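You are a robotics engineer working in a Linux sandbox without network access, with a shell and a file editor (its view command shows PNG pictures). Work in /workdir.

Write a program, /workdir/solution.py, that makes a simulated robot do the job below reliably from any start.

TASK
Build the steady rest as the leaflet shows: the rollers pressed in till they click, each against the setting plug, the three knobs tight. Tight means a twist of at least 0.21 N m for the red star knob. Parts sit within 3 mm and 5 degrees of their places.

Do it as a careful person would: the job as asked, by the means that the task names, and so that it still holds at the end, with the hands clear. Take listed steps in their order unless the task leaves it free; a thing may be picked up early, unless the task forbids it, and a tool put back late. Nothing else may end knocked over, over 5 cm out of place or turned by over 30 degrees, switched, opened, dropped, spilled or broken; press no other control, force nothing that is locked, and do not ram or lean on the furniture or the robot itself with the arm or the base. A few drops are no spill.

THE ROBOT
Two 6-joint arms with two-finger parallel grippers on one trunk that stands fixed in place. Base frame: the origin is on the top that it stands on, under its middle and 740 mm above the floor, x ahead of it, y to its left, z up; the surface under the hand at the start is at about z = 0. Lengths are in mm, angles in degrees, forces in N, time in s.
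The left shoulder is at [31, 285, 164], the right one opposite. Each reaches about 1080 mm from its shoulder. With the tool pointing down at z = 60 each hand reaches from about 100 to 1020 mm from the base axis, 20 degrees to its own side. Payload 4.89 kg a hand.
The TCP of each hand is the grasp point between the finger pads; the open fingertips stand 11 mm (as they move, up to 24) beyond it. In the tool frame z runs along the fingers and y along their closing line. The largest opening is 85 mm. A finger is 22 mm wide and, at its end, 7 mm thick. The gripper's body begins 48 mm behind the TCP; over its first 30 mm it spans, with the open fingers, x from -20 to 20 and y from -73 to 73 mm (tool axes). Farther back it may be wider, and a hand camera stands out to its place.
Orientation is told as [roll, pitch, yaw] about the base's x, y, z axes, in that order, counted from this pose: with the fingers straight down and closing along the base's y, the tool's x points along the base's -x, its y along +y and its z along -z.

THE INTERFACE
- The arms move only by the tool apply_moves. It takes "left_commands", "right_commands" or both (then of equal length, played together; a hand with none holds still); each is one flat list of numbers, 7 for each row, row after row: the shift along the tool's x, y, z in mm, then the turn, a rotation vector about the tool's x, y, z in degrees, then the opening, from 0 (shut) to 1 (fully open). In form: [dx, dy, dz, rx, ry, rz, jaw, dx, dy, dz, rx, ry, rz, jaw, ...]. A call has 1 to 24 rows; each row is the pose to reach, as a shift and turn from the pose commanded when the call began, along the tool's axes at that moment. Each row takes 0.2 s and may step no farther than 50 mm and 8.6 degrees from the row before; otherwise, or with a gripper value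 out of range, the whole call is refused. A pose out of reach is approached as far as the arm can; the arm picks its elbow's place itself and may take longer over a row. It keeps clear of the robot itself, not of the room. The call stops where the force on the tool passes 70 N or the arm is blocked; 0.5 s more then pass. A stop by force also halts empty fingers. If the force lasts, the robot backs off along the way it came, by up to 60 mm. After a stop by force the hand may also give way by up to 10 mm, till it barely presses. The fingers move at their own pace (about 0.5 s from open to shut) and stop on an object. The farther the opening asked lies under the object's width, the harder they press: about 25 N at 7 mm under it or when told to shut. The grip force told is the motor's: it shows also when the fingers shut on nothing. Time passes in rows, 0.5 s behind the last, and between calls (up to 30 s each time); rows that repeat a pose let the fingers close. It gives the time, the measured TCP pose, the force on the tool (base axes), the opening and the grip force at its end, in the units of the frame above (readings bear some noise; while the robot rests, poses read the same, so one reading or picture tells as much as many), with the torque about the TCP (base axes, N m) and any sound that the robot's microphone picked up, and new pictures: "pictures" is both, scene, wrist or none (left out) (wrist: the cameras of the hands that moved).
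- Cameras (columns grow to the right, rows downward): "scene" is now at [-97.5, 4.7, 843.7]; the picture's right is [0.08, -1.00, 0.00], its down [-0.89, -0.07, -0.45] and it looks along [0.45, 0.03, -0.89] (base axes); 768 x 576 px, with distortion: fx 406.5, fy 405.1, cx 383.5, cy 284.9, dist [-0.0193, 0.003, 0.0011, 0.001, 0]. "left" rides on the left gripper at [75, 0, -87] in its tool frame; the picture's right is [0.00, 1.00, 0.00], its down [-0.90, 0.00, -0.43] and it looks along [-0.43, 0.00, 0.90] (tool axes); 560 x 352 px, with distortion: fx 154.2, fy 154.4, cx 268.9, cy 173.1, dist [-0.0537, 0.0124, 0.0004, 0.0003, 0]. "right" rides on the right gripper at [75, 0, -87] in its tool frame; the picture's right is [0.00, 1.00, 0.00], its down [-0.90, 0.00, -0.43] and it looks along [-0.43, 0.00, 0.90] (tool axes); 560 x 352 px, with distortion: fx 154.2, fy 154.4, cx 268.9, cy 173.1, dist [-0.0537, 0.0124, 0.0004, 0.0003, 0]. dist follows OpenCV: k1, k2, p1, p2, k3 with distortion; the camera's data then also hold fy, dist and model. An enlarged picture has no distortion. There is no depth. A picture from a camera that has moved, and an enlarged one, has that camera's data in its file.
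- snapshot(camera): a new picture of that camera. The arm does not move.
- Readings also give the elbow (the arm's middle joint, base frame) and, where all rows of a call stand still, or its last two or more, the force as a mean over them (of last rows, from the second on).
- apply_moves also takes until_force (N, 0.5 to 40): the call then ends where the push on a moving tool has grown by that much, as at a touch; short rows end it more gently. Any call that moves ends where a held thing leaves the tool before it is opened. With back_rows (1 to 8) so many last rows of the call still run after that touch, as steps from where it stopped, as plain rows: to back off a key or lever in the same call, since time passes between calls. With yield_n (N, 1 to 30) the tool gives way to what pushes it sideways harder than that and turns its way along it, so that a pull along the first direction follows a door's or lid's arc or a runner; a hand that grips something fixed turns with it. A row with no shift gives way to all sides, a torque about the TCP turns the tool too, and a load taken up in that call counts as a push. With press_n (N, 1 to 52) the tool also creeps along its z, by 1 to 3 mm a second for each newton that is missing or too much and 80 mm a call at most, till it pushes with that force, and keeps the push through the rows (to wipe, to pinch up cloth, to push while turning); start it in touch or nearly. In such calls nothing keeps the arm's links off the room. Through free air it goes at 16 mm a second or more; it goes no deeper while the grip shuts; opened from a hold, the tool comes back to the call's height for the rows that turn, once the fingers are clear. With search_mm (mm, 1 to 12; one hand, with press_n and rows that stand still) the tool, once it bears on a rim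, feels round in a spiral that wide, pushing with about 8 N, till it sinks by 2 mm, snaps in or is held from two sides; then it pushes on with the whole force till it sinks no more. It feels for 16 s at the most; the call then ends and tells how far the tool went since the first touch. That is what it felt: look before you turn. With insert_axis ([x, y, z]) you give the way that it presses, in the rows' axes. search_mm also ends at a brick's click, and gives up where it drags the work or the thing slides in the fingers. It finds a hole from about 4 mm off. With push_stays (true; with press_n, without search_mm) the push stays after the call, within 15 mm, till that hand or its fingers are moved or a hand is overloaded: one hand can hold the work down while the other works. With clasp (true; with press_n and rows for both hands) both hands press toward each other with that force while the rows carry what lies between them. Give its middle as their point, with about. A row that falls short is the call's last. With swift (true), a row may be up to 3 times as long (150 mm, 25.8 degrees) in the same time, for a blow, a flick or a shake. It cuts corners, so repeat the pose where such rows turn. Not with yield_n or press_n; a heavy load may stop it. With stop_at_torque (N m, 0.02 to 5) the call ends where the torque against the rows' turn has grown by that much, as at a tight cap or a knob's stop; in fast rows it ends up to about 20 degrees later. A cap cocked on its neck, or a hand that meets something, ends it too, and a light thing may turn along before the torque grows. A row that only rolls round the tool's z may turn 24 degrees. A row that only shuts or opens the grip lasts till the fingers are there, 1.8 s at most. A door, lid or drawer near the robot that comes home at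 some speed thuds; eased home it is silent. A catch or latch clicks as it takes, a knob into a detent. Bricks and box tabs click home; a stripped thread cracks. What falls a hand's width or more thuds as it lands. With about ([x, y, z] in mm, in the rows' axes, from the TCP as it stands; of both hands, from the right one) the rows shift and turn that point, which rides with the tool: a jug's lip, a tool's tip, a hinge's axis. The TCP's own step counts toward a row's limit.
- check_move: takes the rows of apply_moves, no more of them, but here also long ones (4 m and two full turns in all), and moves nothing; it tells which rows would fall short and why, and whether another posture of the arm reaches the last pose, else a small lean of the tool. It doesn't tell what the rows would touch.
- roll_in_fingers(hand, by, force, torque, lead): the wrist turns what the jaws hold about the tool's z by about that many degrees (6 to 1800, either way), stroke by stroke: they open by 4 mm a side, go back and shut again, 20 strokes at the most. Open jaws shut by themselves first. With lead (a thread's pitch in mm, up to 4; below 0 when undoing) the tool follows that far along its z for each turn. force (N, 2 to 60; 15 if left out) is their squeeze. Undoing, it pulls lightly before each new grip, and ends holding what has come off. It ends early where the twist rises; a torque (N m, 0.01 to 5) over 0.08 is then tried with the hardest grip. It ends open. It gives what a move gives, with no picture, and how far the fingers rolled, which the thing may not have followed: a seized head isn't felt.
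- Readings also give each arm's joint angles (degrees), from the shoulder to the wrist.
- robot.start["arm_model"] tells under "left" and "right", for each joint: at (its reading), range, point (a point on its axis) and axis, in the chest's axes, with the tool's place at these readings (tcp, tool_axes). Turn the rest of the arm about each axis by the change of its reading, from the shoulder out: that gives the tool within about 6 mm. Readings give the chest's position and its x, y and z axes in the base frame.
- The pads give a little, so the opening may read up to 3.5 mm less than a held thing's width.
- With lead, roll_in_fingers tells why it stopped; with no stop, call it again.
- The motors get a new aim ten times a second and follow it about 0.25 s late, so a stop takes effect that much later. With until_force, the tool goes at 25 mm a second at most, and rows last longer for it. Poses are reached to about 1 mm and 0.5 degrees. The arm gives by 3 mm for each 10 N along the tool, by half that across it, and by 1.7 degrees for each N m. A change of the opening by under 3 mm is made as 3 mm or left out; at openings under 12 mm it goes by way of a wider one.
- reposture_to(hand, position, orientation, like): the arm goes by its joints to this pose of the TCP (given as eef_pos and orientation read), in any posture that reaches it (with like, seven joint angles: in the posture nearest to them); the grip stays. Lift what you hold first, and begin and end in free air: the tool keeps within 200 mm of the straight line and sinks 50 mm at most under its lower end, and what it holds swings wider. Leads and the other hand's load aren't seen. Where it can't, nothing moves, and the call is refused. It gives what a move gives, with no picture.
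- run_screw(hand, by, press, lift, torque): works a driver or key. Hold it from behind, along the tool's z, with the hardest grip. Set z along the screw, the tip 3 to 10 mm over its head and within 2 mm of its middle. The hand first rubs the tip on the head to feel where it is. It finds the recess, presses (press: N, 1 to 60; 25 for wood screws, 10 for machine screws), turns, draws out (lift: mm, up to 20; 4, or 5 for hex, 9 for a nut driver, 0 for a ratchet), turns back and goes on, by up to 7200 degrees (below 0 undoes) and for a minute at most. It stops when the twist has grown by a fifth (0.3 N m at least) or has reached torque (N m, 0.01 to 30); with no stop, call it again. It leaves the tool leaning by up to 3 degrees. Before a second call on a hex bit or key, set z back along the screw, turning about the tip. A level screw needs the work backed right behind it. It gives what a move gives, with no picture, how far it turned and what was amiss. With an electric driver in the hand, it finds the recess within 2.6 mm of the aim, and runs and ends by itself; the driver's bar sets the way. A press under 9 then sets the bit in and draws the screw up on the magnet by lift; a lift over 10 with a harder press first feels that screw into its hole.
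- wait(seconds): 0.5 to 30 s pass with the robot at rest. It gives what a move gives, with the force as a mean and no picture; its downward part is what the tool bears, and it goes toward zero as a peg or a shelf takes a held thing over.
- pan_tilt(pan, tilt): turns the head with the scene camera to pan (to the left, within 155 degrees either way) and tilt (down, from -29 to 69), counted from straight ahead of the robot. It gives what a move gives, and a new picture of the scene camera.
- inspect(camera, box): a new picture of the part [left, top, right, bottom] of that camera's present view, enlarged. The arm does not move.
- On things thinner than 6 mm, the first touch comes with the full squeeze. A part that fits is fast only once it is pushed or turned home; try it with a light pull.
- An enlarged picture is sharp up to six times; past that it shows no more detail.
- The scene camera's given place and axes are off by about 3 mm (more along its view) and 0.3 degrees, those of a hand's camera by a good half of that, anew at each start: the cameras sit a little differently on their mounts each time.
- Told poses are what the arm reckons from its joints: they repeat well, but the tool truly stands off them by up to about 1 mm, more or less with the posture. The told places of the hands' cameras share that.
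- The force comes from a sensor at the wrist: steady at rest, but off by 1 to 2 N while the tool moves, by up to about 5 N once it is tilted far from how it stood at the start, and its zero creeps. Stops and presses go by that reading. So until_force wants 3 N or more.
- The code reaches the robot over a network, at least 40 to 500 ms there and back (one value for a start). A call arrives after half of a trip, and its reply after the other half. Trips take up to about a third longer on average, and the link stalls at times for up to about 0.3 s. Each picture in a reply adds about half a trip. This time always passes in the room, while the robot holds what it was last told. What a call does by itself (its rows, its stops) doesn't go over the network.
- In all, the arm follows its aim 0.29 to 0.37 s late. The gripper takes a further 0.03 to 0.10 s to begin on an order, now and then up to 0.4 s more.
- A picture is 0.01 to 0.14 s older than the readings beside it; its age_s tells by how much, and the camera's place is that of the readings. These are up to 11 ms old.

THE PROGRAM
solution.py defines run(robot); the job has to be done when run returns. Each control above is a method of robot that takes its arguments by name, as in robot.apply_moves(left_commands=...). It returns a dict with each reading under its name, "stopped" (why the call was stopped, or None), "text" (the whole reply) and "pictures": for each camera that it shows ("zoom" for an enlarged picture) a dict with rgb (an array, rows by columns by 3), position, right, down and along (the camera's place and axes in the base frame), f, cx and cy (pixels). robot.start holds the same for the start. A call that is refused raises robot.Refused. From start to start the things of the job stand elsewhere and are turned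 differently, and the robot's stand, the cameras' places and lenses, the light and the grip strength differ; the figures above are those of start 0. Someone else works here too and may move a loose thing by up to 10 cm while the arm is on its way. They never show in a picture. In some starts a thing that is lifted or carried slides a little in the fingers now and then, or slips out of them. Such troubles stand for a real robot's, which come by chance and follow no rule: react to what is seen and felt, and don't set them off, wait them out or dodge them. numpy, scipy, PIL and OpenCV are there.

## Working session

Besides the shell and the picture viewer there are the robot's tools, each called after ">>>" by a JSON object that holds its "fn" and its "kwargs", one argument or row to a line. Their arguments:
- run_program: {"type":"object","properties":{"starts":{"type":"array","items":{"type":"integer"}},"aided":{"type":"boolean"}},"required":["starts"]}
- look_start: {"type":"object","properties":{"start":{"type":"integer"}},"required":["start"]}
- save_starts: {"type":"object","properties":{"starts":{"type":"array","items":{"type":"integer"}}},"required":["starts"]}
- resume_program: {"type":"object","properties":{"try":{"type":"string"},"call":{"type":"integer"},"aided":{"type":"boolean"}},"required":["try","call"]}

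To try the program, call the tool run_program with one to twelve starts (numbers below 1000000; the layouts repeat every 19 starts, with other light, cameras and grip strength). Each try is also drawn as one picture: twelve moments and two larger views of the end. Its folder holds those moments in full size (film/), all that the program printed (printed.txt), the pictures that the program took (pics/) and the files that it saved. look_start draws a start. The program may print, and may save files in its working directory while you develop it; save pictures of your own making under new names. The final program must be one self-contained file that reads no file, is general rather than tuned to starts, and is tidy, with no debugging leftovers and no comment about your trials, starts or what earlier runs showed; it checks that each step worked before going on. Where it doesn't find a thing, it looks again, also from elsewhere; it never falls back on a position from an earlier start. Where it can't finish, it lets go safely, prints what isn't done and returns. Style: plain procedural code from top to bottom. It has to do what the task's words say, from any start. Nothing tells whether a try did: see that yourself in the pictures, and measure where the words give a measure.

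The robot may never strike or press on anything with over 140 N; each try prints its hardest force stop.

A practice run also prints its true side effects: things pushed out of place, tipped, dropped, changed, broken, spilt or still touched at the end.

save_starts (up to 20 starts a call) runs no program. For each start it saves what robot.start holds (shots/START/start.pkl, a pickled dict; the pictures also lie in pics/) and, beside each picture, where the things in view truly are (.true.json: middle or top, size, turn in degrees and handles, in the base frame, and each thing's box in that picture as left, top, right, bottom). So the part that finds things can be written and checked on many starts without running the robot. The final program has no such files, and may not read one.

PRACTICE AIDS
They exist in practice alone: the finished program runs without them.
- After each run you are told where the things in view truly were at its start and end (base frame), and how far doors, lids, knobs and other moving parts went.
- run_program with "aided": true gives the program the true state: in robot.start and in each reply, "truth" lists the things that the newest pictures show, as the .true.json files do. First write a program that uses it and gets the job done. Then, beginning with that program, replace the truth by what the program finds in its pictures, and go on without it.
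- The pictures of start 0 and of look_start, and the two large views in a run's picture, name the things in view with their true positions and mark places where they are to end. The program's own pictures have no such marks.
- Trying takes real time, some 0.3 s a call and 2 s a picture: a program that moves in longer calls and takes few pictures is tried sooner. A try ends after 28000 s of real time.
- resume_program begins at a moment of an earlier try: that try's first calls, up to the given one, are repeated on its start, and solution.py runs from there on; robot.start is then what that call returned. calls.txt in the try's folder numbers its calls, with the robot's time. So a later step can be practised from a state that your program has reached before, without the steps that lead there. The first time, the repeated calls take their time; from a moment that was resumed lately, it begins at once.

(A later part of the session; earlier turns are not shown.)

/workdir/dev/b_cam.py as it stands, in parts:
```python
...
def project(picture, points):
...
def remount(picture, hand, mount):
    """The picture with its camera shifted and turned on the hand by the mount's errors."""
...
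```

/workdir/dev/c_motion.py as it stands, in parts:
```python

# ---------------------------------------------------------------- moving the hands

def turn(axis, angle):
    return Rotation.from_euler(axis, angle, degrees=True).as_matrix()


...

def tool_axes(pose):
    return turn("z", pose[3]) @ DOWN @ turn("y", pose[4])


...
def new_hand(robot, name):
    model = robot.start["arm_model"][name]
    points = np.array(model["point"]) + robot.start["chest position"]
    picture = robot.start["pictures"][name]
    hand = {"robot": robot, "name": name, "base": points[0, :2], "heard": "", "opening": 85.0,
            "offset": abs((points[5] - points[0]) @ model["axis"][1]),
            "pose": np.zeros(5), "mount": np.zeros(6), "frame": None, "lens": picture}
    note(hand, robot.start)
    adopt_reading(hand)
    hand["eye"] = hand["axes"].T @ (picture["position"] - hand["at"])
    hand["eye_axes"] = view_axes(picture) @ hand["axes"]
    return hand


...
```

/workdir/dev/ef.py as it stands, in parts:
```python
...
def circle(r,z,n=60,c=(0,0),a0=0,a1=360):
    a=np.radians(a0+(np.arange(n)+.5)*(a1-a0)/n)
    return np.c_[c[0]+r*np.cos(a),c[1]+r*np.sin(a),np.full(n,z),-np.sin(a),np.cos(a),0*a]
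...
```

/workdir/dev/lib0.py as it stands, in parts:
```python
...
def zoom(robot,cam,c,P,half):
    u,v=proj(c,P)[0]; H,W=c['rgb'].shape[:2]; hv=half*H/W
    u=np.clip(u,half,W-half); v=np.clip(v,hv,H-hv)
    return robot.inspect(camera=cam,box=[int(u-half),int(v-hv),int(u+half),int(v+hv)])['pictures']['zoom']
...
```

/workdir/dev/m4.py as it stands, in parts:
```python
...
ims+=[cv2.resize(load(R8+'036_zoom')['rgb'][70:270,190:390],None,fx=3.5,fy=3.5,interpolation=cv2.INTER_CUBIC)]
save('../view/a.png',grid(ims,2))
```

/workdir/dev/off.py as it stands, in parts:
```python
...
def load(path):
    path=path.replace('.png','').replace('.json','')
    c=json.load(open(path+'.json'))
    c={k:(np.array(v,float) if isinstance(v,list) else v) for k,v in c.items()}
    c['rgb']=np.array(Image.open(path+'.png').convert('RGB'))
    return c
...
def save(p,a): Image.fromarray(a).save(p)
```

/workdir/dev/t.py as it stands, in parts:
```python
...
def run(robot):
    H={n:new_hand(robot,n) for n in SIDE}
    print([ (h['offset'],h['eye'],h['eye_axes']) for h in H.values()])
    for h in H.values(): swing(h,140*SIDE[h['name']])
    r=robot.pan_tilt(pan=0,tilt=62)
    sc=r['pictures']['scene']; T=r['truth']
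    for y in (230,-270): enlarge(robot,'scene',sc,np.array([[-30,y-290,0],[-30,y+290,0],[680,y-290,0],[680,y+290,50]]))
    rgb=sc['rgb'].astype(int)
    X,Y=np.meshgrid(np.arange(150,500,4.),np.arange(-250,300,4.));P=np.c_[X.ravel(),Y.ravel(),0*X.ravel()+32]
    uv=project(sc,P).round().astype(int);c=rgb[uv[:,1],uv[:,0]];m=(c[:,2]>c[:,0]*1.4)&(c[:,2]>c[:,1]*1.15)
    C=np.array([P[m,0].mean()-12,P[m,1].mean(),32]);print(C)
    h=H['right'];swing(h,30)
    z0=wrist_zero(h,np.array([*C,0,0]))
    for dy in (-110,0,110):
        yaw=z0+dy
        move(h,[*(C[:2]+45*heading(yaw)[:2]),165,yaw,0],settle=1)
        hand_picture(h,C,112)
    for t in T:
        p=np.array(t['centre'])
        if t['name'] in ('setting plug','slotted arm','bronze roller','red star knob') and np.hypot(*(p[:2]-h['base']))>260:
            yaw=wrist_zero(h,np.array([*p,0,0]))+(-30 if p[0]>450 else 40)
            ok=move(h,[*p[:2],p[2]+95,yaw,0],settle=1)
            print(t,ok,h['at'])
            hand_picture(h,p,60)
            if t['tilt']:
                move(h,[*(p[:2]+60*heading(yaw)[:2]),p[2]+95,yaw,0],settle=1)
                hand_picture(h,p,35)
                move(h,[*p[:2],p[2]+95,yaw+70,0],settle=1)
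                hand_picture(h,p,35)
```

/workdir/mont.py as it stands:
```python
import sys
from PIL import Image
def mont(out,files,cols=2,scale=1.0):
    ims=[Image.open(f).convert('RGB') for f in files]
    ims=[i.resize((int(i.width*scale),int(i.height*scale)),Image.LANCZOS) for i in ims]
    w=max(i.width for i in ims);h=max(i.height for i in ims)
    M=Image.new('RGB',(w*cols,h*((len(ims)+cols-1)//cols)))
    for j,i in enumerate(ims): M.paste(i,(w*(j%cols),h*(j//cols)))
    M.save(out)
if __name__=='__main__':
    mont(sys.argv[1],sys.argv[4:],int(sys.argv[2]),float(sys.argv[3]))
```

```bash
cd /workdir/dev; cat > a_head.py <<'EOF'
"""Builds the steady rest: the setting plug, three slotted arms, three rollers, three knobs.

Lengths are in mm, angles in degrees. One hand works at a time; the other is swung back.
A hand's pose is [x, y, z, yaw, pitch]: pitch leans the hand about the fingers' closing line,
the camera's side going up when it is positive. A thing is a dict of its kind, its middle
("at") and its axes, with z up as it sits in the finished rest.
"""
import cv2
import numpy as np
from scipy.spatial.transform import Rotation

DOWN = np.diag([-1.0, 1.0, -1.0])
UP = np.array([0.0, 0.0, 1.0])
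SIDE = {"left": 1, "right": -1}
OTHER = {"left": "right", "right": "left"}


def turn(axes, angles):
    return Rotation.from_euler(axes, angles, degrees=True).as_matrix()


def heading(angle):
    return turn("z", angle)[:, 0]


def bearing(vector):
    return np.degrees(np.arctan2(vector[1], vector[0]))


def wrap(angle, period=360):
    return (angle + period / 2) % period - period / 2


def apart(a, b):
    """The distance between two points as seen from above."""
    return np.hypot(a[0] - b[0], a[1] - b[1])


EOF
python - <<'EOF'
s=open('/workdir/dev/c_motion.py').read()
i=s.index('def turn(');j=s.index('def tool_axes')
open('/workdir/dev/c_motion.py','w').write(s[:i]+s[j:])
EOF
cat > b0_shapes.py <<'EOF'
# ---------------------------------------------------------------- the things' shapes

STATIONS = (60, 180, 300)   # directions of the studs, from the frame's foot block
STUD_RADIUS = 80.0
RING_TOP = 32.0
SOCKET_FLOOR = 18.0
HOLE = np.array([-35.8, 0.0, 7.0])   # the mouth of an arm's hole, in the arm's axes
ROLLER_RADIUS = 26.0   # from the plug's axis to that of a roller which touches it
SIZE = {"plug": (30, 30, 52), "arm": (88, 22, 14), "roller": (22, 22, 24), "knob": (30, 30, 24),
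        "frame": (240, 230, 64), "rack": (40, 146, 15), "leaflet": (0, 420, 0)}
BARRELS = {"plug": [(15, -25, 25)], "roller": [(11, 0.4, 11.6), (4, -11.6, -1.5)], "knob": [(15, -2, 12)]}


def ring(radius, z, count, x=0.0, y=0.0):
    """Edge points: each row holds a point and the edge's direction there."""
    angle = np.linspace(0, 2 * np.pi, count, endpoint=False)
    points = np.c_[x + radius * np.cos(angle), y + radius * np.sin(angle), np.full(count, z)]
    along = np.roll(points, -1, 0) - np.roll(points, 1, 0)
    return np.c_[points, along / np.linalg.norm(along, axis=1)[:, None]]


def line(start, end, count):
    along = np.subtract(end, start)
    points = start + np.outer((np.arange(count) + 0.5) / count, along)
    return np.c_[points, np.tile(along / np.linalg.norm(along), (count, 1))]


def oblong(back, front, half, z, lengthwise, crosswise):
    return np.vstack([line((back, y, z), (front, y, z), lengthwise) for y in (-half, half)]
                     + [line((x, -half, z), (x, half, z), crosswise) for x in (back, front)])


def placed(edges, axes, at=0.0):
    return np.c_[edges[:, :3] @ axes.T + at, edges[:, 3:] @ axes.T]


def face_edges(kind, side):
    """The edges on a thing's top (side 1) or underside (side -1)."""
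    if kind == "plug":
        return [ring(13.5, 26 * side, 60)]
    if kind == "arm":
        return [oblong(-44, 44, 11, 7 * side, 30, 10), oblong(4.2, 23.7, 4.46, 7 * side, 10, 5),
                ring(4.3, 7 * side, 24, x=HOLE[0])]
    if kind == "roller" and side > 0:
        return [ring(10.2, 12, 48), ring(5, 12.2, 32)]
    if kind == "roller":
        return [ring(10.2, 0, 40), ring(6.5, -1, 24), ring(3.2, -12, 16)]
    if kind == "knob":
        return [ring(14.05 + 1.68 * np.cos(np.arange(70) * np.pi / 7), 12 if side > 0 else 0, 70)]
    if kind == "rack":
        return [oblong(-19.5, 19.5, 73, 7.5, 40, 10)[:80], oblong(-19.5, 19.5, 73, 7.5, 10, 40)[20:]] + [
            ring(4.4, 7.5, 12, y=y) for y in (-49, 0, 49)]
    if kind == "leaflet":
        return [line((0, -210, 0), (0, 210, 0), 80)] + [line((0, y, 0), (50, y, 100), 20) for y in (-210, 210)]
    station = [ring(2.95, 21.1, 16, x=STUD_RADIUS)]
    station += [line((62, y, 6.7), (100, y, 6.7), 15) for y in (-17.8, -12.4, 12.4, 17.8)]
    return [ring(59.9, 0, 90), ring(102.4, 0, 150)[15:136], ring(43.2, 0, 60), ring(16.3, 0, 30)] + [
        placed(np.vstack(station), turn("z", angle)) for angle in STATIONS]


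def outline(thing, eye):
    """The edges that show from a camera's place, in the thing's own axes."""
    sight = (eye - thing["at"]) @ thing["axes"]
    sight = sight / np.linalg.norm(sight)
    if thing["kind"] == "arm" and abs(thing["axes"][2, 1]) > 0.9:
        return placed(oblong(-44, 44, 7, 11, 30, 8), turn("x", -90 * np.sign(sight[1])))
    if thing["kind"] not in BARRELS or abs(sight[2]) > 0.55:
        return np.vstack(face_edges(thing["kind"], np.sign(sight[2])))
    edges = []
    for radius, low, high in BARRELS[thing["kind"]]:
        edges += [line((0, y, low), (0, y, high), 12) for y in (-radius, radius)]
        for z in (low, high):
            rim = ring(radius - 0.4, z, 3 * radius)
            edges.append(rim[rim[:, 0] > 0.2 * radius])
    return placed(np.vstack(edges), turn("z", bearing(sight)))


def resting(kind, at, yaw=0.0, tip=0.0):
    """A thing on the bench, tipped about its x axis by a multiple of 90 degrees."""
    height = SIZE[kind][2 if tip % 180 == 0 else 1]
    return {"kind": kind, "at": np.array([at[0], at[1], height / 2]), "axes": turn("xz", [tip, yaw])}


def rest_poses(kind, at, tips):
    """All the ways, in steps, in which a thing may rest with these tips."""
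    poses = []
    for tip in tips:
        if kind == "arm":
            yaws = range(0, 180 if tip == 90 else 360, 4)
        elif tip == 90:
            yaws = range(0, 180 if kind == "plug" else 360, 10)
        else:
            yaws = range(0, 72 if kind == "knob" else 1, 9)
        poses += [resting(kind, at, yaw, tip) for yaw in yaws]
    return poses


def tilt(thing):
    slope = np.degrees(np.arccos(np.clip(thing["axes"][2, 2], -1, 1)))
    return min(slope, 180 - slope) if thing["kind"] == "plug" else slope


def point_of(thing, local):
    return thing["at"] + thing["axes"] @ local


def shifted(thing, change, axes):
    rotation = Rotation.from_rotvec(axes @ change[3:6], degrees=True).as_matrix()
    return dict(thing, at=thing["at"] + axes @ change[:3], axes=rotation @ thing["axes"])


EOF
cat > d_vision.py <<'EOF'


# ---------------------------------------------------------------- finding things in pictures

def top_view(pictures, corner, shape, cell):
    """A level patch, as one camera's pictures show it: rows run along x, columns along y."""
    points = corner + cell * np.c_[np.indices(shape).reshape(2, -1).T, np.zeros(shape[0] * shape[1])]
    view = np.zeros((*shape, 3), np.float32)
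    for picture in pictures:
        pixels = project(picture, points).reshape(*shape, 2).astype(np.float32)
        footprint = cell * picture["f"] / np.linalg.norm(points.mean(0) - picture["position"])
        image = cv2.GaussianBlur(picture["rgb"].astype(np.float32), (0, 0), max(0.5, 0.4 * footprint))
        inside = ((pixels > 0) & (pixels < np.array(image.shape[1::-1]) - 1)).all(2)
        view[inside] = cv2.remap(image, pixels[..., 0], pixels[..., 1], cv2.INTER_LINEAR)[inside]
    return view


def edge_field(view):
    """Each edge's direction as a doubled angle, its length near 1 for any clear edge."""
    gx, gy = np.gradient(np.sqrt(view + 10), axis=(0, 1))
    field = np.dstack([(gx * gx - gy * gy).sum(2), 2 * (gx * gy).sum(2)])
    field /= (gx * gx + gy * gy).sum(2)[..., None] + 0.12
    return cv2.GaussianBlur(field.astype(np.float32), (0, 0), 0.8)


def match(pictures, guesses, reach, cell, count=1):
    """Slides the guesses over a view from above, up to reach in x and y. The best places, best first."""
    eye = pictures[0]["position"]
    shown = [placed(outline(guess, eye), guess["axes"], guess["at"]) for guess in guesses]
    centre = np.array([*guesses[0]["at"][:2], np.median(shown[0][:, 2])])
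    flat = []
    for edges in shown:
        ends = np.array([edges[:, :3], edges[:, :3] + 0.1 * edges[:, 3:]]) - eye
        flat.append((eye - centre + ends * (centre[2] - eye[2]) / ends[..., 2:])[..., :2] / cell)
    margin = int(max(np.abs(ends).max() for ends in flat)) + 2
    half = (np.ones(2) * reach / cell).astype(int)
    corner = centre - cell * np.array([*(half + margin), 0])
    field = edge_field(top_view(pictures, corner, 2 * (half + margin) + 1, cell))
    best, which = np.full(2 * half + 1, -1.0), np.zeros(2 * half + 1, int)
    for index, (points, ahead) in enumerate(flat):
        angle = 2 * np.arctan2(*(ahead - points).T[::-1])
        kernel = np.zeros((2 * margin + 1, 2 * margin + 1, 2), np.float32)
        np.add.at(kernel, tuple(np.round(points + margin).astype(int).T), -np.c_[np.cos(angle), np.sin(angle)])
        score = cv2.matchTemplate(field, kernel / len(points), cv2.TM_CCORR)
        which[score > best] = index
        best = np.maximum(best, score)
    found = []
    for _ in range(count):
        peak = np.unravel_index(best.argmax(), best.shape)
        guess = guesses[which[peak]]
        scale = (np.median(shown[which[peak]][:, 2]) - eye[2]) / (centre[2] - eye[2])
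        found.append(dict(guess, at=guess["at"] + scale * cell * np.array([*(peak - half), 0]), score=best[peak]))
        cv2.circle(best, (int(peak[1]), int(peak[0])), int(30 / cell), -1, -1)
    return found


def nearest_edges(image, pixels, along, span):
    """How far across each point the likeliest edge lies, and how clear it is, from 0 to 1."""
    across = np.c_[-along[:, 1], along[:, 0]]
    steps = np.arange(-span - 1, span + 1.01, 0.5)
    profile = 0
    for offset in (-2, 0, 2):
        grid = ((pixels + offset * along)[:, None] + steps[:, None] * across[:, None]).astype(np.float32)
        profile += cv2.remap(image, grid[..., 0], grid[..., 1], cv2.INTER_LINEAR) / 3
    slope = np.linalg.norm(profile[:, 2:] - profile[:, :-2], axis=2)
    before, middle, after, steps = slope[:, :-2], slope[:, 1:-1], slope[:, 2:], steps[2:-2]
    appeal = ((middle >= before) & (middle > after)) * np.sqrt(middle) * np.exp(-(steps / span) ** 2 * 1.4)
    pick = np.arange(len(pixels)), appeal.argmax(1)
    bend = np.minimum(before[pick] - 2 * middle[pick] + after[pick], -1e-6)
    offset = steps[pick[1]] + np.clip(0.25 * (before[pick] - after[pick]) / bend, -0.5, 0.5)
    inside = ((pixels > span + 3) & (pixels < np.array(image.shape[1::-1]) - span - 4)).all(1)
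    return np.c_[across, offset, inside * (appeal[pick] > 0) * middle[pick] ** 2 / (middle[pick] ** 2 + 36)]


def fit_edges(pictures, model, spread, spans):
    """Fits the values for which model(values), a camera and its edges for each picture, lies on the
    pictures' edges. The values start at 0, give or take spread. Also tells what share of the edges is there."""
    images = [cv2.GaussianBlur(picture["rgb"].astype(np.float32), (0, 0), 0.7) for picture in pictures]
    values = np.zeros(len(spread))
    free = np.diag(spread)[np.array(spread) > 0]
    for span in spans:
        weights = np.linalg.lstsq(free.T, values, rcond=None)[0]
        pixels, found = [], []
        for image, (camera, edges) in zip(images, model(values)):
            pixels.append(project(camera, edges[:, :3]))
            along = project(camera, edges[:, :3] + 0.1 * edges[:, 3:]) - pixels[-1]
            found.append(nearest_edges(image, pixels[-1], along / np.linalg.norm(along, axis=1)[:, None], span))
        across, offset, clear = np.split(np.vstack(found), [2, 3], axis=1)
        offset, clear = offset.ravel(), clear.ravel()
        nudged = [np.vstack([project(camera, edges[:, :3]) for camera, edges in model(values + 0.01 * way)])
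                  for way in free]
        slopes = ((np.array(nudged) - np.vstack(pixels)) * across).sum(2).T / 0.01
        step = np.zeros(len(free))
        for share in (0.6, 0.6, 0.25, 0.25, 0.25, 0.25, 0.25):
            scale = max(0.4, share * span)
            trust = clear / (1 + ((offset - slopes @ step) / scale) ** 2) ** 2 / (2 * scale) ** 2
            step = np.linalg.solve(slopes.T @ (slopes * trust[:, None]) + np.eye(len(free)),
                                   slopes.T @ (trust * offset) - weights)
        values = values + step @ free
    return values, np.mean(clear * (np.abs(offset - slopes @ step) < 1))


def refine(pictures, thing, spread, axes=np.eye(3), spans=(6, 4, 3, 2, 2)):
    """The thing as it fits the pictures best; spread tells how far it may shift along and turn about the axes."""
    outlines = [outline(thing, picture["position"]) for picture in pictures]

    def model(change):
        moved = shifted(thing, change, axes)
        return [(picture, placed(edges, moved["axes"], moved["at"])) for picture, edges in zip(pictures, outlines)]

    change, support = fit_edges(pictures, model, spread, spans)
    return dict(shifted(thing, change, axes), support=support)
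EOF
cat > mk.sh <<'EOF'
#!/bin/bash
cd /workdir/dev
cat a_head.py b0_shapes.py b_cam.py d_vision.py $(ls e_*.py 2>/dev/null) c_motion.py $(ls [f-k]_*.py 2>/dev/null) > S.py
cp S.py ../solution.py
[ -n "$1" ] && cat "$@" >> ../solution.py
true
EOF
chmod +x mk.sh; sed -i '1,2{/^$/d}' b_cam.py; head -3 b_cam.py; sed -i 's/^# ---------------------------------------------------------------- moving the hands/\n\n&/' c_motion.py; head -6 c_motion.py; tail -3 b_cam.py; ./mk.sh
cat > t1.py <<'EOF'
import sys,time,ast,re
from off import load,save,glob,json
from S import *
from ef import grid
def truth(s):
    T={}
    for f in glob.glob(f'/workdir/shots/{s%19}/pics/*.true.json'):
        for t in json.load(open(f))['things']: T[(t['name'],tuple(t['centre']))]=t
    return list(T.values())
def show(p,things,s=1):
    im=cv2.resize(p['rgb'],None,fx=s,fy=s,interpolation=cv2.INTER_CUBIC)
    for t in things:
        e=placed(outline(t,p['position']),t['axes'],t['at'])
        for u in project(p,e[:,:3]):
            if abs(u).max()<2000: cv2.circle(im,tuple(int(round(16*((a+.5)*s-.5))) for a in u),12,(255,0,255),-1,cv2.LINE_AA,4)
    return im
def fmt(t): return f"{t['at'].round(1).tolist()} y{bearing(t['axes'][:,0]):.0f} t{tilt(t):.0f} s{t.get('score',0):.2f} u{t.get('support',0):.2f}"
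if __name__=='__main__':
  for s in (2,3,8,14):
    R=f'../runs/009_start{s}/pics/'
    Z=[load(f) for f in sorted(glob.glob(R+'*zoom.png'))]; sc=load(sorted(glob.glob(R+'*scene.png'))[-1])
    P=[sc]+Z[:2]
    t0=time.time()
    fr=match(P,[resting('frame',(330,0),y) for y in range(-12,13,3)],(250,400),2.0,2);print('frame',[fmt(t) for t in fr],time.time()-t0)
    print('leaf',[fmt(t) for t in match(P,[resting('leaflet',fr[0]['at']+[170,0,0],y) for y in range(-12,13,1)],(120,200),2.0,2)],time.time()-t0)
    print('rack',[fmt(t) for t in match(P,[resting('rack',(330,0),y) for y in range(0,180,3)],(330,560),1.5,2)],time.time()-t0)
    for k,n in (('arm',5),('plug',5)):
        print(k,[fmt(t) for t in match(P,rest_poses(k,(330,0),[0]),(330,560),1.2,n)],time.time()-t0)
EOF
python t1.py
```

```text
# ---------------------------------------------------------------- cameras

def view_axes(picture):




# ---------------------------------------------------------------- moving the hands

                right=axes[0], down=axes[1], along=axes[2])
    corners = centre + radius * np.vstack([axes[:2], -axes[:2]])
    return remount(enlarge(hand["robot"], hand["name"], view, corners), hand, hand["mount"])
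frame ['[262.0, -12.0, 32.0] y0 t0 s0.60 u0.00', '[280.0, -228.0, 32.0] y6 t0 s0.13 u0.00'] 0.15833282470703125
leaf ['[446.0, -128.0, 0.0] y2 t0 s0.78 u0.00', '[444.0, -90.0, 0.0] y2 t0 s0.69 u0.00'] 0.38934922218322754
rack ['[352.5, -274.5, 7.5] y0 t0 s0.74 u0.00', '[504.0, -226.5, 7.5] y81 t0 s0.38 u0.00'] 1.7836296558380127
arm ['[232.8, -242.4, 7.0] y180 t0 s0.76 u0.00', '[393.6, 192.0, 7.0] y-100 t0 s0.73 u0.00', '[211.2, 297.6, 7.0] y-156 t0 s0.71 u0.00', '[362.4, -244.8, 7.0] y88 t0 s0.40 u0.00', '[159.6, 55.2, 7.0] y-96 t0 s0.35 u0.00'] 5.045077800750732
plug ['[79.2, -184.8, 26.0] y0 t0 s0.85 u0.00', '[549.6, -3.6, 26.0] y0 t0 s0.73 u0.00', '[338.4, -264.0, 26.0] y0 t0 s0.70 u0.00', '[250.8, -12.0, 26.0] y0 t0 s0.65 u0.00', '[160.8, -184.8, 26.0] y0 t0 s0.57 u0.00'] 5.255502700805664
frame ['[302.0, -64.0, 32.0] y0 t0 s0.58 u0.00', '[164.0, 84.0, 32.0] y-12 t0 s0.12 u0.00'] 0.13300657272338867
leaf ['[496.0, -8.0, 0.0] y-5 t0 s0.81 u0.00', '[500.0, 34.0, 0.0] y-5 t0 s0.60 u0.00'] 0.3469395637512207
rack ['[393.0, -327.0, 7.5] y0 t0 s0.73 u0.00', '[549.0, -114.0, 7.5] y84 t0 s0.47 u0.00'] 1.733060598373413
arm ['[115.2, 103.2, 7.0] y-4 t0 s0.79 u0.00', '[220.8, 116.4, 7.0] y-120 t0 s0.75 u0.00', '[338.4, 153.6, 7.0] y-40 t0 s0.68 u0.00', '[145.2, 100.8, 7.0] y176 t0 s0.37 u0.00', '[201.6, -130.8, 7.0] y92 t0 s0.36 u0.00'] 4.992692470550537
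plug ['[169.2, -279.6, 26.0] y0 t0 s0.85 u0.00', '[619.2, 106.8, 26.0] y0 t0 s0.65 u0.00', '[306.0, -222.0, 26.0] y0 t0 s0.60 u0.00', '[216.0, -284.4, 26.0] y0 t0 s0.58 u0.00', '[289.2, -61.2, 26.0] y0 t0 s0.58 u0.00'] 5.18346905708313
frame ['[356.0, 44.0, 32.0] y0 t0 s0.54 u0.00', '[464.0, -172.0, 32.0] y12 t0 s0.10 u0.00'] 0.12745022773742676
leaf ['[552.0, 80.0, 0.0] y-4 t0 s0.88 u0.00', '[554.0, 118.0, 0.0] y-4 t0 s0.64 u0.00'] 0.3452932834625244
rack ['[448.5, -220.5, 7.5] y0 t0 s0.68 u0.00', '[598.5, -123.0, 7.5] y81 t0 s0.44 u0.00'] 1.6726312637329102
arm ['[181.2, 100.8, 7.0] y-52 t0 s0.81 u0.00', '[228.0, 283.2, 7.0] y124 t0 s0.71 u0.00', '[392.4, 258.0, 7.0] y-92 t0 s0.69 u0.00', '[457.2, -188.4, 7.0] y92 t0 s0.40 u0.00', '[253.2, 111.6, 7.0] y-92 t0 s0.35 u0.00'] 4.800829648971558
plug ['[321.6, -211.2, 26.0] y0 t0 s0.73 u0.00', '[427.2, -213.6, 26.0] y0 t0 s0.70 u0.00', '[268.8, -106.8, 26.0] y0 t0 s0.58 u0.00', '[362.4, -154.8, 26.0] y0 t0 s0.56 u0.00', '[346.8, -304.8, 26.0] y0 t0 s0.54 u0.00'] 5.001810789108276
frame ['[362.0, 94.0, 32.0] y0 t0 s0.55 u0.00', '[198.0, 70.0, 32.0] y0 t0 s0.13 u0.00'] 0.12770867347717285
leaf ['[548.0, 180.0, 0.0] y2 t0 s0.83 u0.00', '[548.0, 214.0, 0.0] y2 t0 s0.61 u0.00'] 0.3347463607788086
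rack ['[453.0, -171.0, 7.5] y0 t0 s0.75 u0.00', '[616.5, -18.0, 7.5] y90 t0 s0.47 u0.00'] 1.649120569229126
arm ['[154.8, 133.2, 7.0] y44 t0 s0.80 u0.00', '[232.8, 337.2, 7.0] y-32 t0 s0.76 u0.00', '[470.4, 315.6, 7.0] y92 t0 s0.69 u0.00', '[422.4, -213.6, 7.0] y-92 t0 s0.38 u0.00', '[422.4, -144.0, 7.0] y92 t0 s0.36 u0.00'] 4.7486114501953125
plug ['[102.0, -37.2, 26.0] y0 t0 s0.85 u0.00', '[268.8, -61.2, 26.0] y0 t0 s0.58 u0.00', '[247.2, -217.2, 26.0] y0 t0 s0.57 u0.00', '[349.2, 88.8, 26.0] y0 t0 s0.56 u0.00', '[338.4, -201.6, 26.0] y0 t0 s0.55 u0.00'] 4.9361162185668945
```

```bash
cd /workdir/dev; cat > e_spot.py <<'EOF'


def colour_masks(view):
    """Where a view has the colour of the bench's mat, and of each kind of part."""
    red, green, blue = np.moveaxis(np.log(view + 8), -1, 0)
    steel = (np.ptp([red, green, blue], axis=0) < 0.2) & (2 * green - red - blue < 0.14) & (green > 4.1)
    return {"mat": (2 * green - red - blue > 0.14) & (green > red) & (green > blue - 0.05),
            "knob": (red - green > 0.55) & (red - blue > 0.55),
            "roller": (green - blue > 0.33) & (red - green > -0.03) & (red - green < 0.5),
            "plug": steel, "arm": steel}


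def colour_share(pictures, name, at, inner, outer):
    """How much of a level ring round a point has that colour."""
    cell = outer / 20
    view = top_view(pictures, at - [outer, outer, 0], (41, 41), cell)
    radius = cell * np.hypot(*(np.indices((41, 41)) - 20))
    return colour_masks(view)[name][(radius >= inner) & (radius <= outer)].mean()


def coloured_spots(pictures, kind, centre, reach):
    """Rough places of the patches that have the colour and about the size of a knob or a roller."""
    half = (np.ones(2) * reach).astype(int)
    corner = np.array([*(centre[:2] - half), 20.0])
    mask = colour_masks(top_view(pictures, corner, 2 * half + 1, 1.0))[kind].astype(np.uint8)
    _, _, stats, middles = cv2.connectedComponentsWithStats(cv2.morphologyEx(mask, cv2.MORPH_CLOSE, np.ones((5, 5))))
    return [resting(kind, corner[:2] + middle[::-1]) for middle, area in zip(middles[1:], stats[1:, 4])
            if 0.2 < area / SIZE[kind][0] ** 2 < 2.5]


def spot(pictures, kind, centre, reach):
    """Rough places of the parts of a kind that lie on the mat."""
    if kind == "arm":
        found = match(pictures, rest_poses(kind, centre, [0]), reach, 1.2, 5)
        return [part for part in found if part["score"] > 0.52]
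    if kind == "plug":
        found = [part for part in match(pictures, rest_poses(kind, centre, [0]), reach, 1.2, 20)
                 if part["score"] > 0.5 and colour_share(pictures, kind, part["at"] + 26 * UP, 0, 11) > 0.7]
    else:
        found = coloured_spots(pictures, kind, centre, reach)
    return [part for part in found if colour_share(pictures, "mat", part["at"] + 10 * UP, 20, 36) > 0.2]
EOF
./mk.sh; cat > t2.py <<'EOF'
from t1 import *
for s in (2,3,8,14):
    R=f'../runs/009_start{s}/pics/'
    Z=[load(f) for f in sorted(glob.glob(R+'*zoom.png'))]; sc=load(sorted(glob.glob(R+'*scene.png'))[-1])
    P=[sc]+Z[:2]
    for k in ('plug','roller','knob'):
        print(s,k,[(fmt(t),round(colour_share(P,'mat',t['at']+10*UP,20,36),2)) for t in spot(P,k,np.array([330,0.]),(380,600))])
    v=top_view(P,np.array([-50,-600,20.]),(760,1200),1.);m=colour_masks(v)
    o=np.zeros_like(v);o[m['mat']]=(0,90,0);o[m['knob']]=(255,0,0);o[m['roller']]=(255,200,0);o[m['plug']]=(200,200,200)
    save(f'../view/m{s}.png',o[::-1,::-1].astype(np.uint8))
EOF
python t2.py; cd ..; python mont.py view/a.png 2 0.6 view/m{2,3,8,14}.png
```

```text
2 plug [('[79.2, -184.8, 26.0] y0 t0 s0.85 u0.00', np.float64(0.99))]
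2 roller [('[295.3, -178.2, 12.0] y0 t0 s0.00 u0.00', np.float64(1.0)), ('[307.5, -321.2, 12.0] y0 t0 s0.00 u0.00', np.float64(0.71)), ('[354.1, -275.8, 12.0] y0 t0 s0.00 u0.00', np.float64(0.38))]
2 knob [('[126.5, -271.0, 12.0] y0 t0 s0.00 u0.00', np.float64(1.0)), ('[169.3, -190.4, 12.0] y0 t0 s0.00 u0.00', np.float64(0.99)), ('[261.3, -369.1, 12.0] y0 t0 s0.00 u0.00', np.float64(0.97))]
3 plug [('[169.2, -279.6, 26.0] y0 t0 s0.85 u0.00', np.float64(0.96)), ('[363.6, -228.0, 26.0] y0 t0 s0.51 u0.00', np.float64(0.77))]
3 roller [('[362.1, -400.1, 12.0] y0 t0 s0.00 u0.00', np.float64(0.69)), ('[430.4, -227.9, 12.0] y0 t0 s0.00 u0.00', np.float64(0.99)), ('[499.5, -356.0, 12.0] y0 t0 s0.00 u0.00', np.float64(1.0))]
3 knob [('[226.5, -293.8, 12.0] y0 t0 s0.00 u0.00', np.float64(0.97)), ('[267.2, -449.3, 12.0] y0 t0 s0.00 u0.00', np.float64(0.97)), ('[318.9, -229.8, 12.0] y0 t0 s0.00 u0.00', np.float64(0.98))]
8 plug [('[321.6, -211.2, 26.0] y0 t0 s0.73 u0.00', np.float64(0.96)), ('[416.4, -126.0, 26.0] y0 t0 s0.52 u0.00', np.float64(0.75))]
8 roller [('[448.9, -220.5, 12.0] y0 t0 s0.00 u0.00', np.float64(0.35)), ('[504.0, -166.4, 12.0] y0 t0 s0.00 u0.00', np.float64(1.0)), ('[536.1, -235.2, 12.0] y0 t0 s0.00 u0.00', np.float64(1.0))]
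8 knob [('[280.3, -110.0, 12.0] y0 t0 s0.00 u0.00', np.float64(0.99)), ('[361.4, -314.9, 12.0] y0 t0 s0.00 u0.00', np.float64(0.96)), ('[377.9, -159.1, 12.0] y0 t0 s0.00 u0.00', np.float64(0.97))]
14 plug [('[102.0, -37.2, 26.0] y0 t0 s0.85 u0.00', np.float64(0.67))]
14 roller [('[338.0, -94.1, 12.0] y0 t0 s0.00 u0.00', np.float64(1.0)), ('[377.7, -592.4, 12.0] y0 t0 s0.00 u0.00', np.float64(0.96)), ('[417.2, -176.7, 12.0] y0 t0 s0.00 u0.00', np.float64(0.53)), ('[419.4, -272.9, 12.0] y0 t0 s0.00 u0.00', np.float64(0.84))]
14 knob [('[257.1, -224.7, 12.0] y0 t0 s0.00 u0.00', np.float64(0.98)), ('[280.9, -63.6, 12.0] y0 t0 s0.00 u0.00', np.float64(0.99)), ('[352.9, -208.6, 12.0] y0 t0 s0.00 u0.00', np.float64(0.97))]
```

View /workdir/view/a.png

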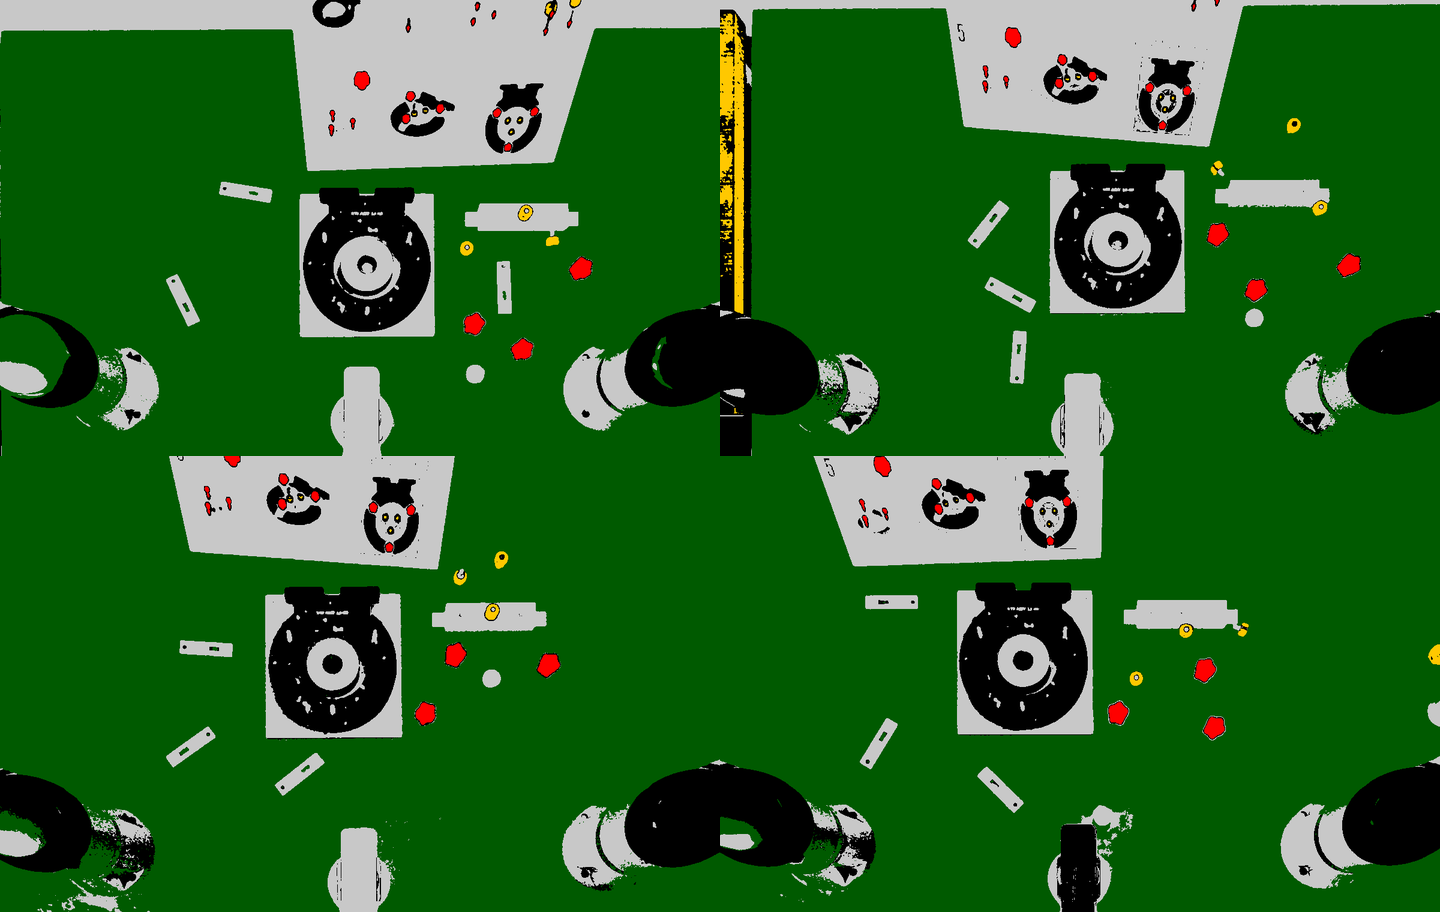

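```bash
cd /workdir/dev; cat > t3.py <<'EOF'
from t1 import *
import ef
KN={'setting plug':'plug','slotted arm':'arm','bronze roller':'roller','red star knob':'knob'}
hand={'eye_axes':ef.CAMAX}
ims=[]
for s in (2,3,8,14):
    R=f'../runs/009_start{s}/pics/'
    Z=[load(f) for f in sorted(glob.glob(R+'*zoom.png'))]; sc=load(sorted(glob.glob(R+'*scene.png'))[-1])
    fr=match([sc]+Z[:2],[resting('frame',(330,0),y) for y in range(-12,13,3)],(250,400),2.0)[0]
    t0=time.time()
    fr=match(Z[2:3],[resting('frame',fr['at'],y) for y in range(-6,7,2)],25,1.0)[0]
    E=outline(fr,Z[2]['position'])
    def model(v):
        m=shifted(fr,v,np.eye(3)); return [(remount(p,hand,v[6:]),placed(E,m['axes'],m['at'])) for p in Z[2:5]]
    v,u=fit_edges(Z[2:5],model,[3,3,0,0,0,3,1.5,1.5,1.5,.2,.2,.2],(8,6,4,3,2,2))
    print(s,fmt(shifted(fr,v,np.eye(3))),v[5:].round(2),round(u,2),round(time.time()-t0,2))
    Z=[remount(p,hand,v[6:]) for p in Z]
    i=5
    for l in open(R+'../printed.txt'):
        if not l.startswith("{'name"): continue
        t=ast.literal_eval(l[:l.index('}')+1]);k=KN[t['name']]
        P=[Z[i]] if not t['tilt'] else [Z[i+1],Z[i]]
        i+=3 if t['tilt'] else 1
        out=[];t0=time.time()
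        for tip in (0,90,180):
            g=match(P[:1],rest_poses(k,np.array(t['centre'])+[5,-4,0],[tip]),25,0.5)[0]
            g=refine(P,g,[2,2,3 if len(P)>1 or k=='roller' else 0,0,0,5])
            out.append(g)
        b=max(out,key=lambda g:g['support'])
        print('  ',k,t['tilt'],(b['at']-t['centre']).round(1),round(wrap(bearing(b['axes'][:,0])-t['yaw']),1) if k=='arm' else '',[(round(float(g['score']),2),round(float(g['support']),2)) for g in out],round(time.time()-t0,1))
        if t['tilt']: ims+=[show(p,[b],1) for p in P]
save('../view/a.png',grid(ims,4)[::1,::1])
EOF
python t3.py; cd ..; python mont.py view/a.png 1 0.7 view/a.png
```

```text
2 [260.2, -9.3, 32.0] y-0 t0 s0.47 u0.00 [-0.04 -0.13 -0.25 -3.74 -0.08  0.04 -0.  ] 0.84 0.07
   arm 0 [-0.4  0.6  0. ] 0.4 [(0.82, 0.97), (0.44, 0.56), (0.82, 0.97)] 0.9
   arm 0 [-0.5  0.5  0. ] -0.4 [(0.58, 1.0), (0.33, 0.52), (0.58, 1.0)] 0.9
   roller 0 [ 0.7  0.8 -0.5]  [(0.8, 0.98), (0.22, 0.37), (0.35, 0.33)] 0.1
   roller 0 [ 0.8  0.8 -1.2]  [(0.71, 0.84), (0.25, 0.41), (0.33, 0.28)] 0.1
   roller 90 [ 0.4  0.4 -0.4]  [(0.27, 0.22), (0.51, 0.62), (0.23, 0.21)] 0.1
3 [310.5, -59.8, 32.0] y0 t0 s0.60 u0.00 [ 0.06  0.77  1.7  -0.88  0.18 -0.02 -0.02] 0.74 0.07
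   arm 0 [0.2 0.6 0. ] 0.3 [(0.78, 0.95), (0.43, 0.51), (0.78, 0.95)] 0.9
   arm 0 [0.6 0.7 0. ] -0.5 [(0.69, 0.97), (0.4, 0.51), (0.69, 0.97)] 0.9
   arm 0 [-0.2  0.8  0. ] 0.1 [(0.92, 0.93), (0.51, 0.5), (0.92, 0.93)] 0.9
   roller 90 [ 0.8  0.2 -1.4]  [(0.25, 0.19), (0.45, 0.47), (0.23, 0.17)] 0.1
   knob 0 [0.3 0.6 0. ]  [(0.77, 0.86), (0.34, 0.27), (0.43, 0.37)] 0.1
   roller 0 [ 0.3 -0.5 -0.4]  [(0.8, 0.91), (0.25, 0.28), (0.35, 0.26)] 0.1
   roller 0 [ 0.2 -0.2  1.6]  [(0.83, 0.88), (0.33, 0.42), (0.34, 0.23)] 0.1
8 [359.9, 40.6, 32.0] y0 t0 s0.52 u0.00 [ 0.02 -0.68  0.82 -2.34 -0.01 -0.07 -0.01] 0.74 0.07
   plug 0 [0.1 0.2 0. ]  [(0.77, 0.91), (0.29, 0.28), (0.77, 0.91)] 0.1
   arm 0 [-0.1  0.3  0. ] 0.1 [(0.76, 0.99), (0.46, 0.54), (0.76, 0.99)] 0.9
   arm 0 [-0.4  0.5  0. ] -0.1 [(0.63, 0.96), (0.34, 0.5), (0.63, 0.96)] 0.9
   arm 0 [-0.3  0.3  0. ] -0.1 [(0.88, 0.97), (0.5, 0.52), (0.88, 0.97)] 0.9
   roller 180 [0.4 1.  0. ]  [(0.69, 0.34), (0.24, 0.18), (0.74, 0.77)] 0.1
   knob 0 [-0.3  0.7  0. ]  [(0.84, 0.87), (0.32, 0.3), (0.45, 0.39)] 0.1
   roller 0 [ 0.2  1.3 -1.7]  [(0.77, 0.81), (0.25, 0.34), (0.35, 0.26)] 0.1
   knob 0 [-0.4  0.7  0. ]  [(0.78, 0.92), (0.32, 0.31), (0.43, 0.37)] 0.1
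   roller 0 [ 0.5 -0.1 -0.7]  [(0.75, 0.9), (0.22, 0.3), (0.3, 0.3)] 0.1
   knob 0 [0.  0.4 0. ]  [(0.82, 0.89), (0.34, 0.26), (0.44, 0.37)] 0.1
14 [360.1, 89.6, 32.0] y0 t0 s0.55 u0.00 [ 0.12  0.11  2.    0.76 -0.08 -0.03 -0.03] 0.73 0.07
   plug 0 [-0.3 -0.8  0. ]  [(0.88, 1.0), (0.34, 0.34), (0.88, 1.0)] 0.1
   arm 0 [-0.1 -1.   0. ] -0.1 [(0.8, 0.9), (0.43, 0.53), (0.8, 0.9)] 0.9
   arm 0 [-0.2 -0.2  0. ] 0.3 [(0.56, 0.95), (0.34, 0.51), (0.56, 0.95)] 0.9
   arm 0 [0.  0.1 0. ] 0.5 [(0.84, 0.95), (0.48, 0.54), (0.84, 0.95)] 0.9
   roller 0 [ 0.3 -0.3 -0.2]  [(0.83, 0.98), (0.23, 0.24), (0.34, 0.26)] 0.1
   knob 0 [-0.2  0.3  0. ]  [(0.8, 0.87), (0.33, 0.27), (0.43, 0.37)] 0.1
   roller 0 [-0.3 -0.6  0.3]  [(0.86, 0.9), (0.3, 0.27), (0.34, 0.23)] 0.1
   knob 0 [ 0. -0.  0.]  [(0.8, 0.86), (0.31, 0.3), (0.42, 0.35)] 0.1
   roller 90 [ 0.3 -0.4 -0.3]  [(0.49, 0.3), (0.48, 0.67), (0.33, 0.2)] 0.1
   knob 0 [-0.3 -0.2  0. ]  [(0.83, 0.93), (0.34, 0.26), (0.43, 0.34)] 0.1
```

View /workdir/view/a.png

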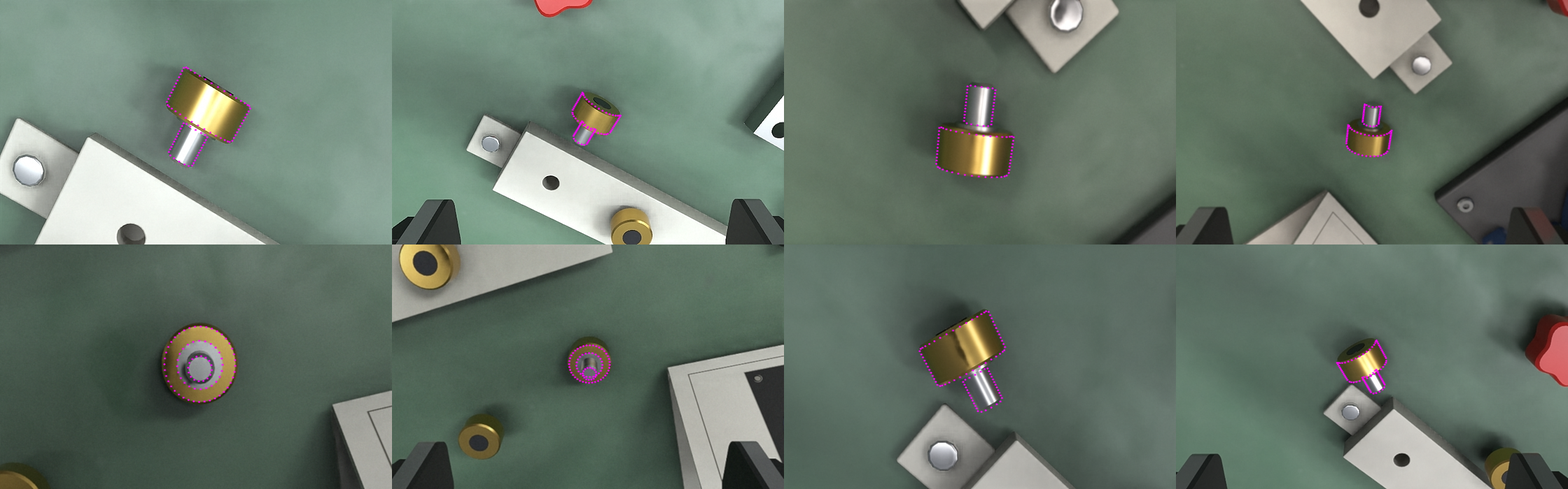

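```bash
cd /workdir/dev; python - <<'EOF'
import pickle,numpy as np
s=pickle.load(open('/workdir/shots/0/start.pkl','rb'))
m=s['arm_model']['right'];print({k:(np.round(v,1).tolist() if k!='tool_axes' else '') for k,v in m.items()})
print([k for k in s])
EOF
grep -h -i -m3 "fall short" ../runs/00[78]*/printed.txt | cut -c1-700 | head -5; grep -h -i "rolled" ../runs/006*/printed.txt | cut -c1-600 | head -3
```

```text
right (31, 223) [(-45, 'every row is in reach'), (15, 'every row is in reach'), (75, 'every row is in reach'), (135, 'every row is in reach'), (195, 'every row is in reach'), (255, 'right hand would fall short: row 3, 4 (row 3: joint 6 at its end (1 is at the shoulder); short by 2.0 mm and 10.0 degrees; another posture of the arm ')]
right (53, 157) [(-46, 'every row is in reach'), (14, 'every row is in reach'), (74, 'every row is in reach'), (134, 'every row is in reach'), (194, 'every row is in reach'), (254, 'right hand would fall short: row 3, 4 (row 3: joint 6 at its end (1 is at the shoulder); short by 1.0 mm and 8.0 degrees; another posture of the arm r')]
right (64, 91) [(-45, 'every row is in reach'), (15, 'every row is in reach'), (75, 'every row is in reach'), (135, 'every row is in reach'), (195, 'every row is in reach'), (255, 'right hand would fall short: row 3, 4 (row 3: joint 6 at its end (1 is at the shoulder); short by 1.0 mm and 4.0 degrees; another posture of the arm r')]
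231.4 [279.9, 139.7, 84.1] [0.8, -0.3, -0.5] F [-0.6, -0.5, -0.3] T [0.05, -0.09, -0.01] w 44.5 0.0 stop None [('fingers rolled', 720.0), ('strokes', 6)]
   TEXT ['fingers rolled: 720.0', 'strokes: 6']
285.9 [280.3, 139.8, 81.1] [0.7, -0.1, -0.7] F [-0.5, 0.1, 0.0] T [-0.04, -0.07, -0.02] w 44.1 0.1 stop None [('fingers rolled', 720.0), ('strokes', 6)]Traceback (most recent call last):
  File "<stdin>", line 3, in <module>
    return _wrapfunc(a, 'round', decimals=decimals, out=out)
    return _wrapit(obj, method, *args, **kwds)
    result = getattr(arr, method)(*args, **kwds)
numpy._core._exceptions._UFuncOutputCastingError: Cannot cast ufunc 'multiply' output from dtype('float64') to dtype('bool') with casting rule 'same_kind'
```

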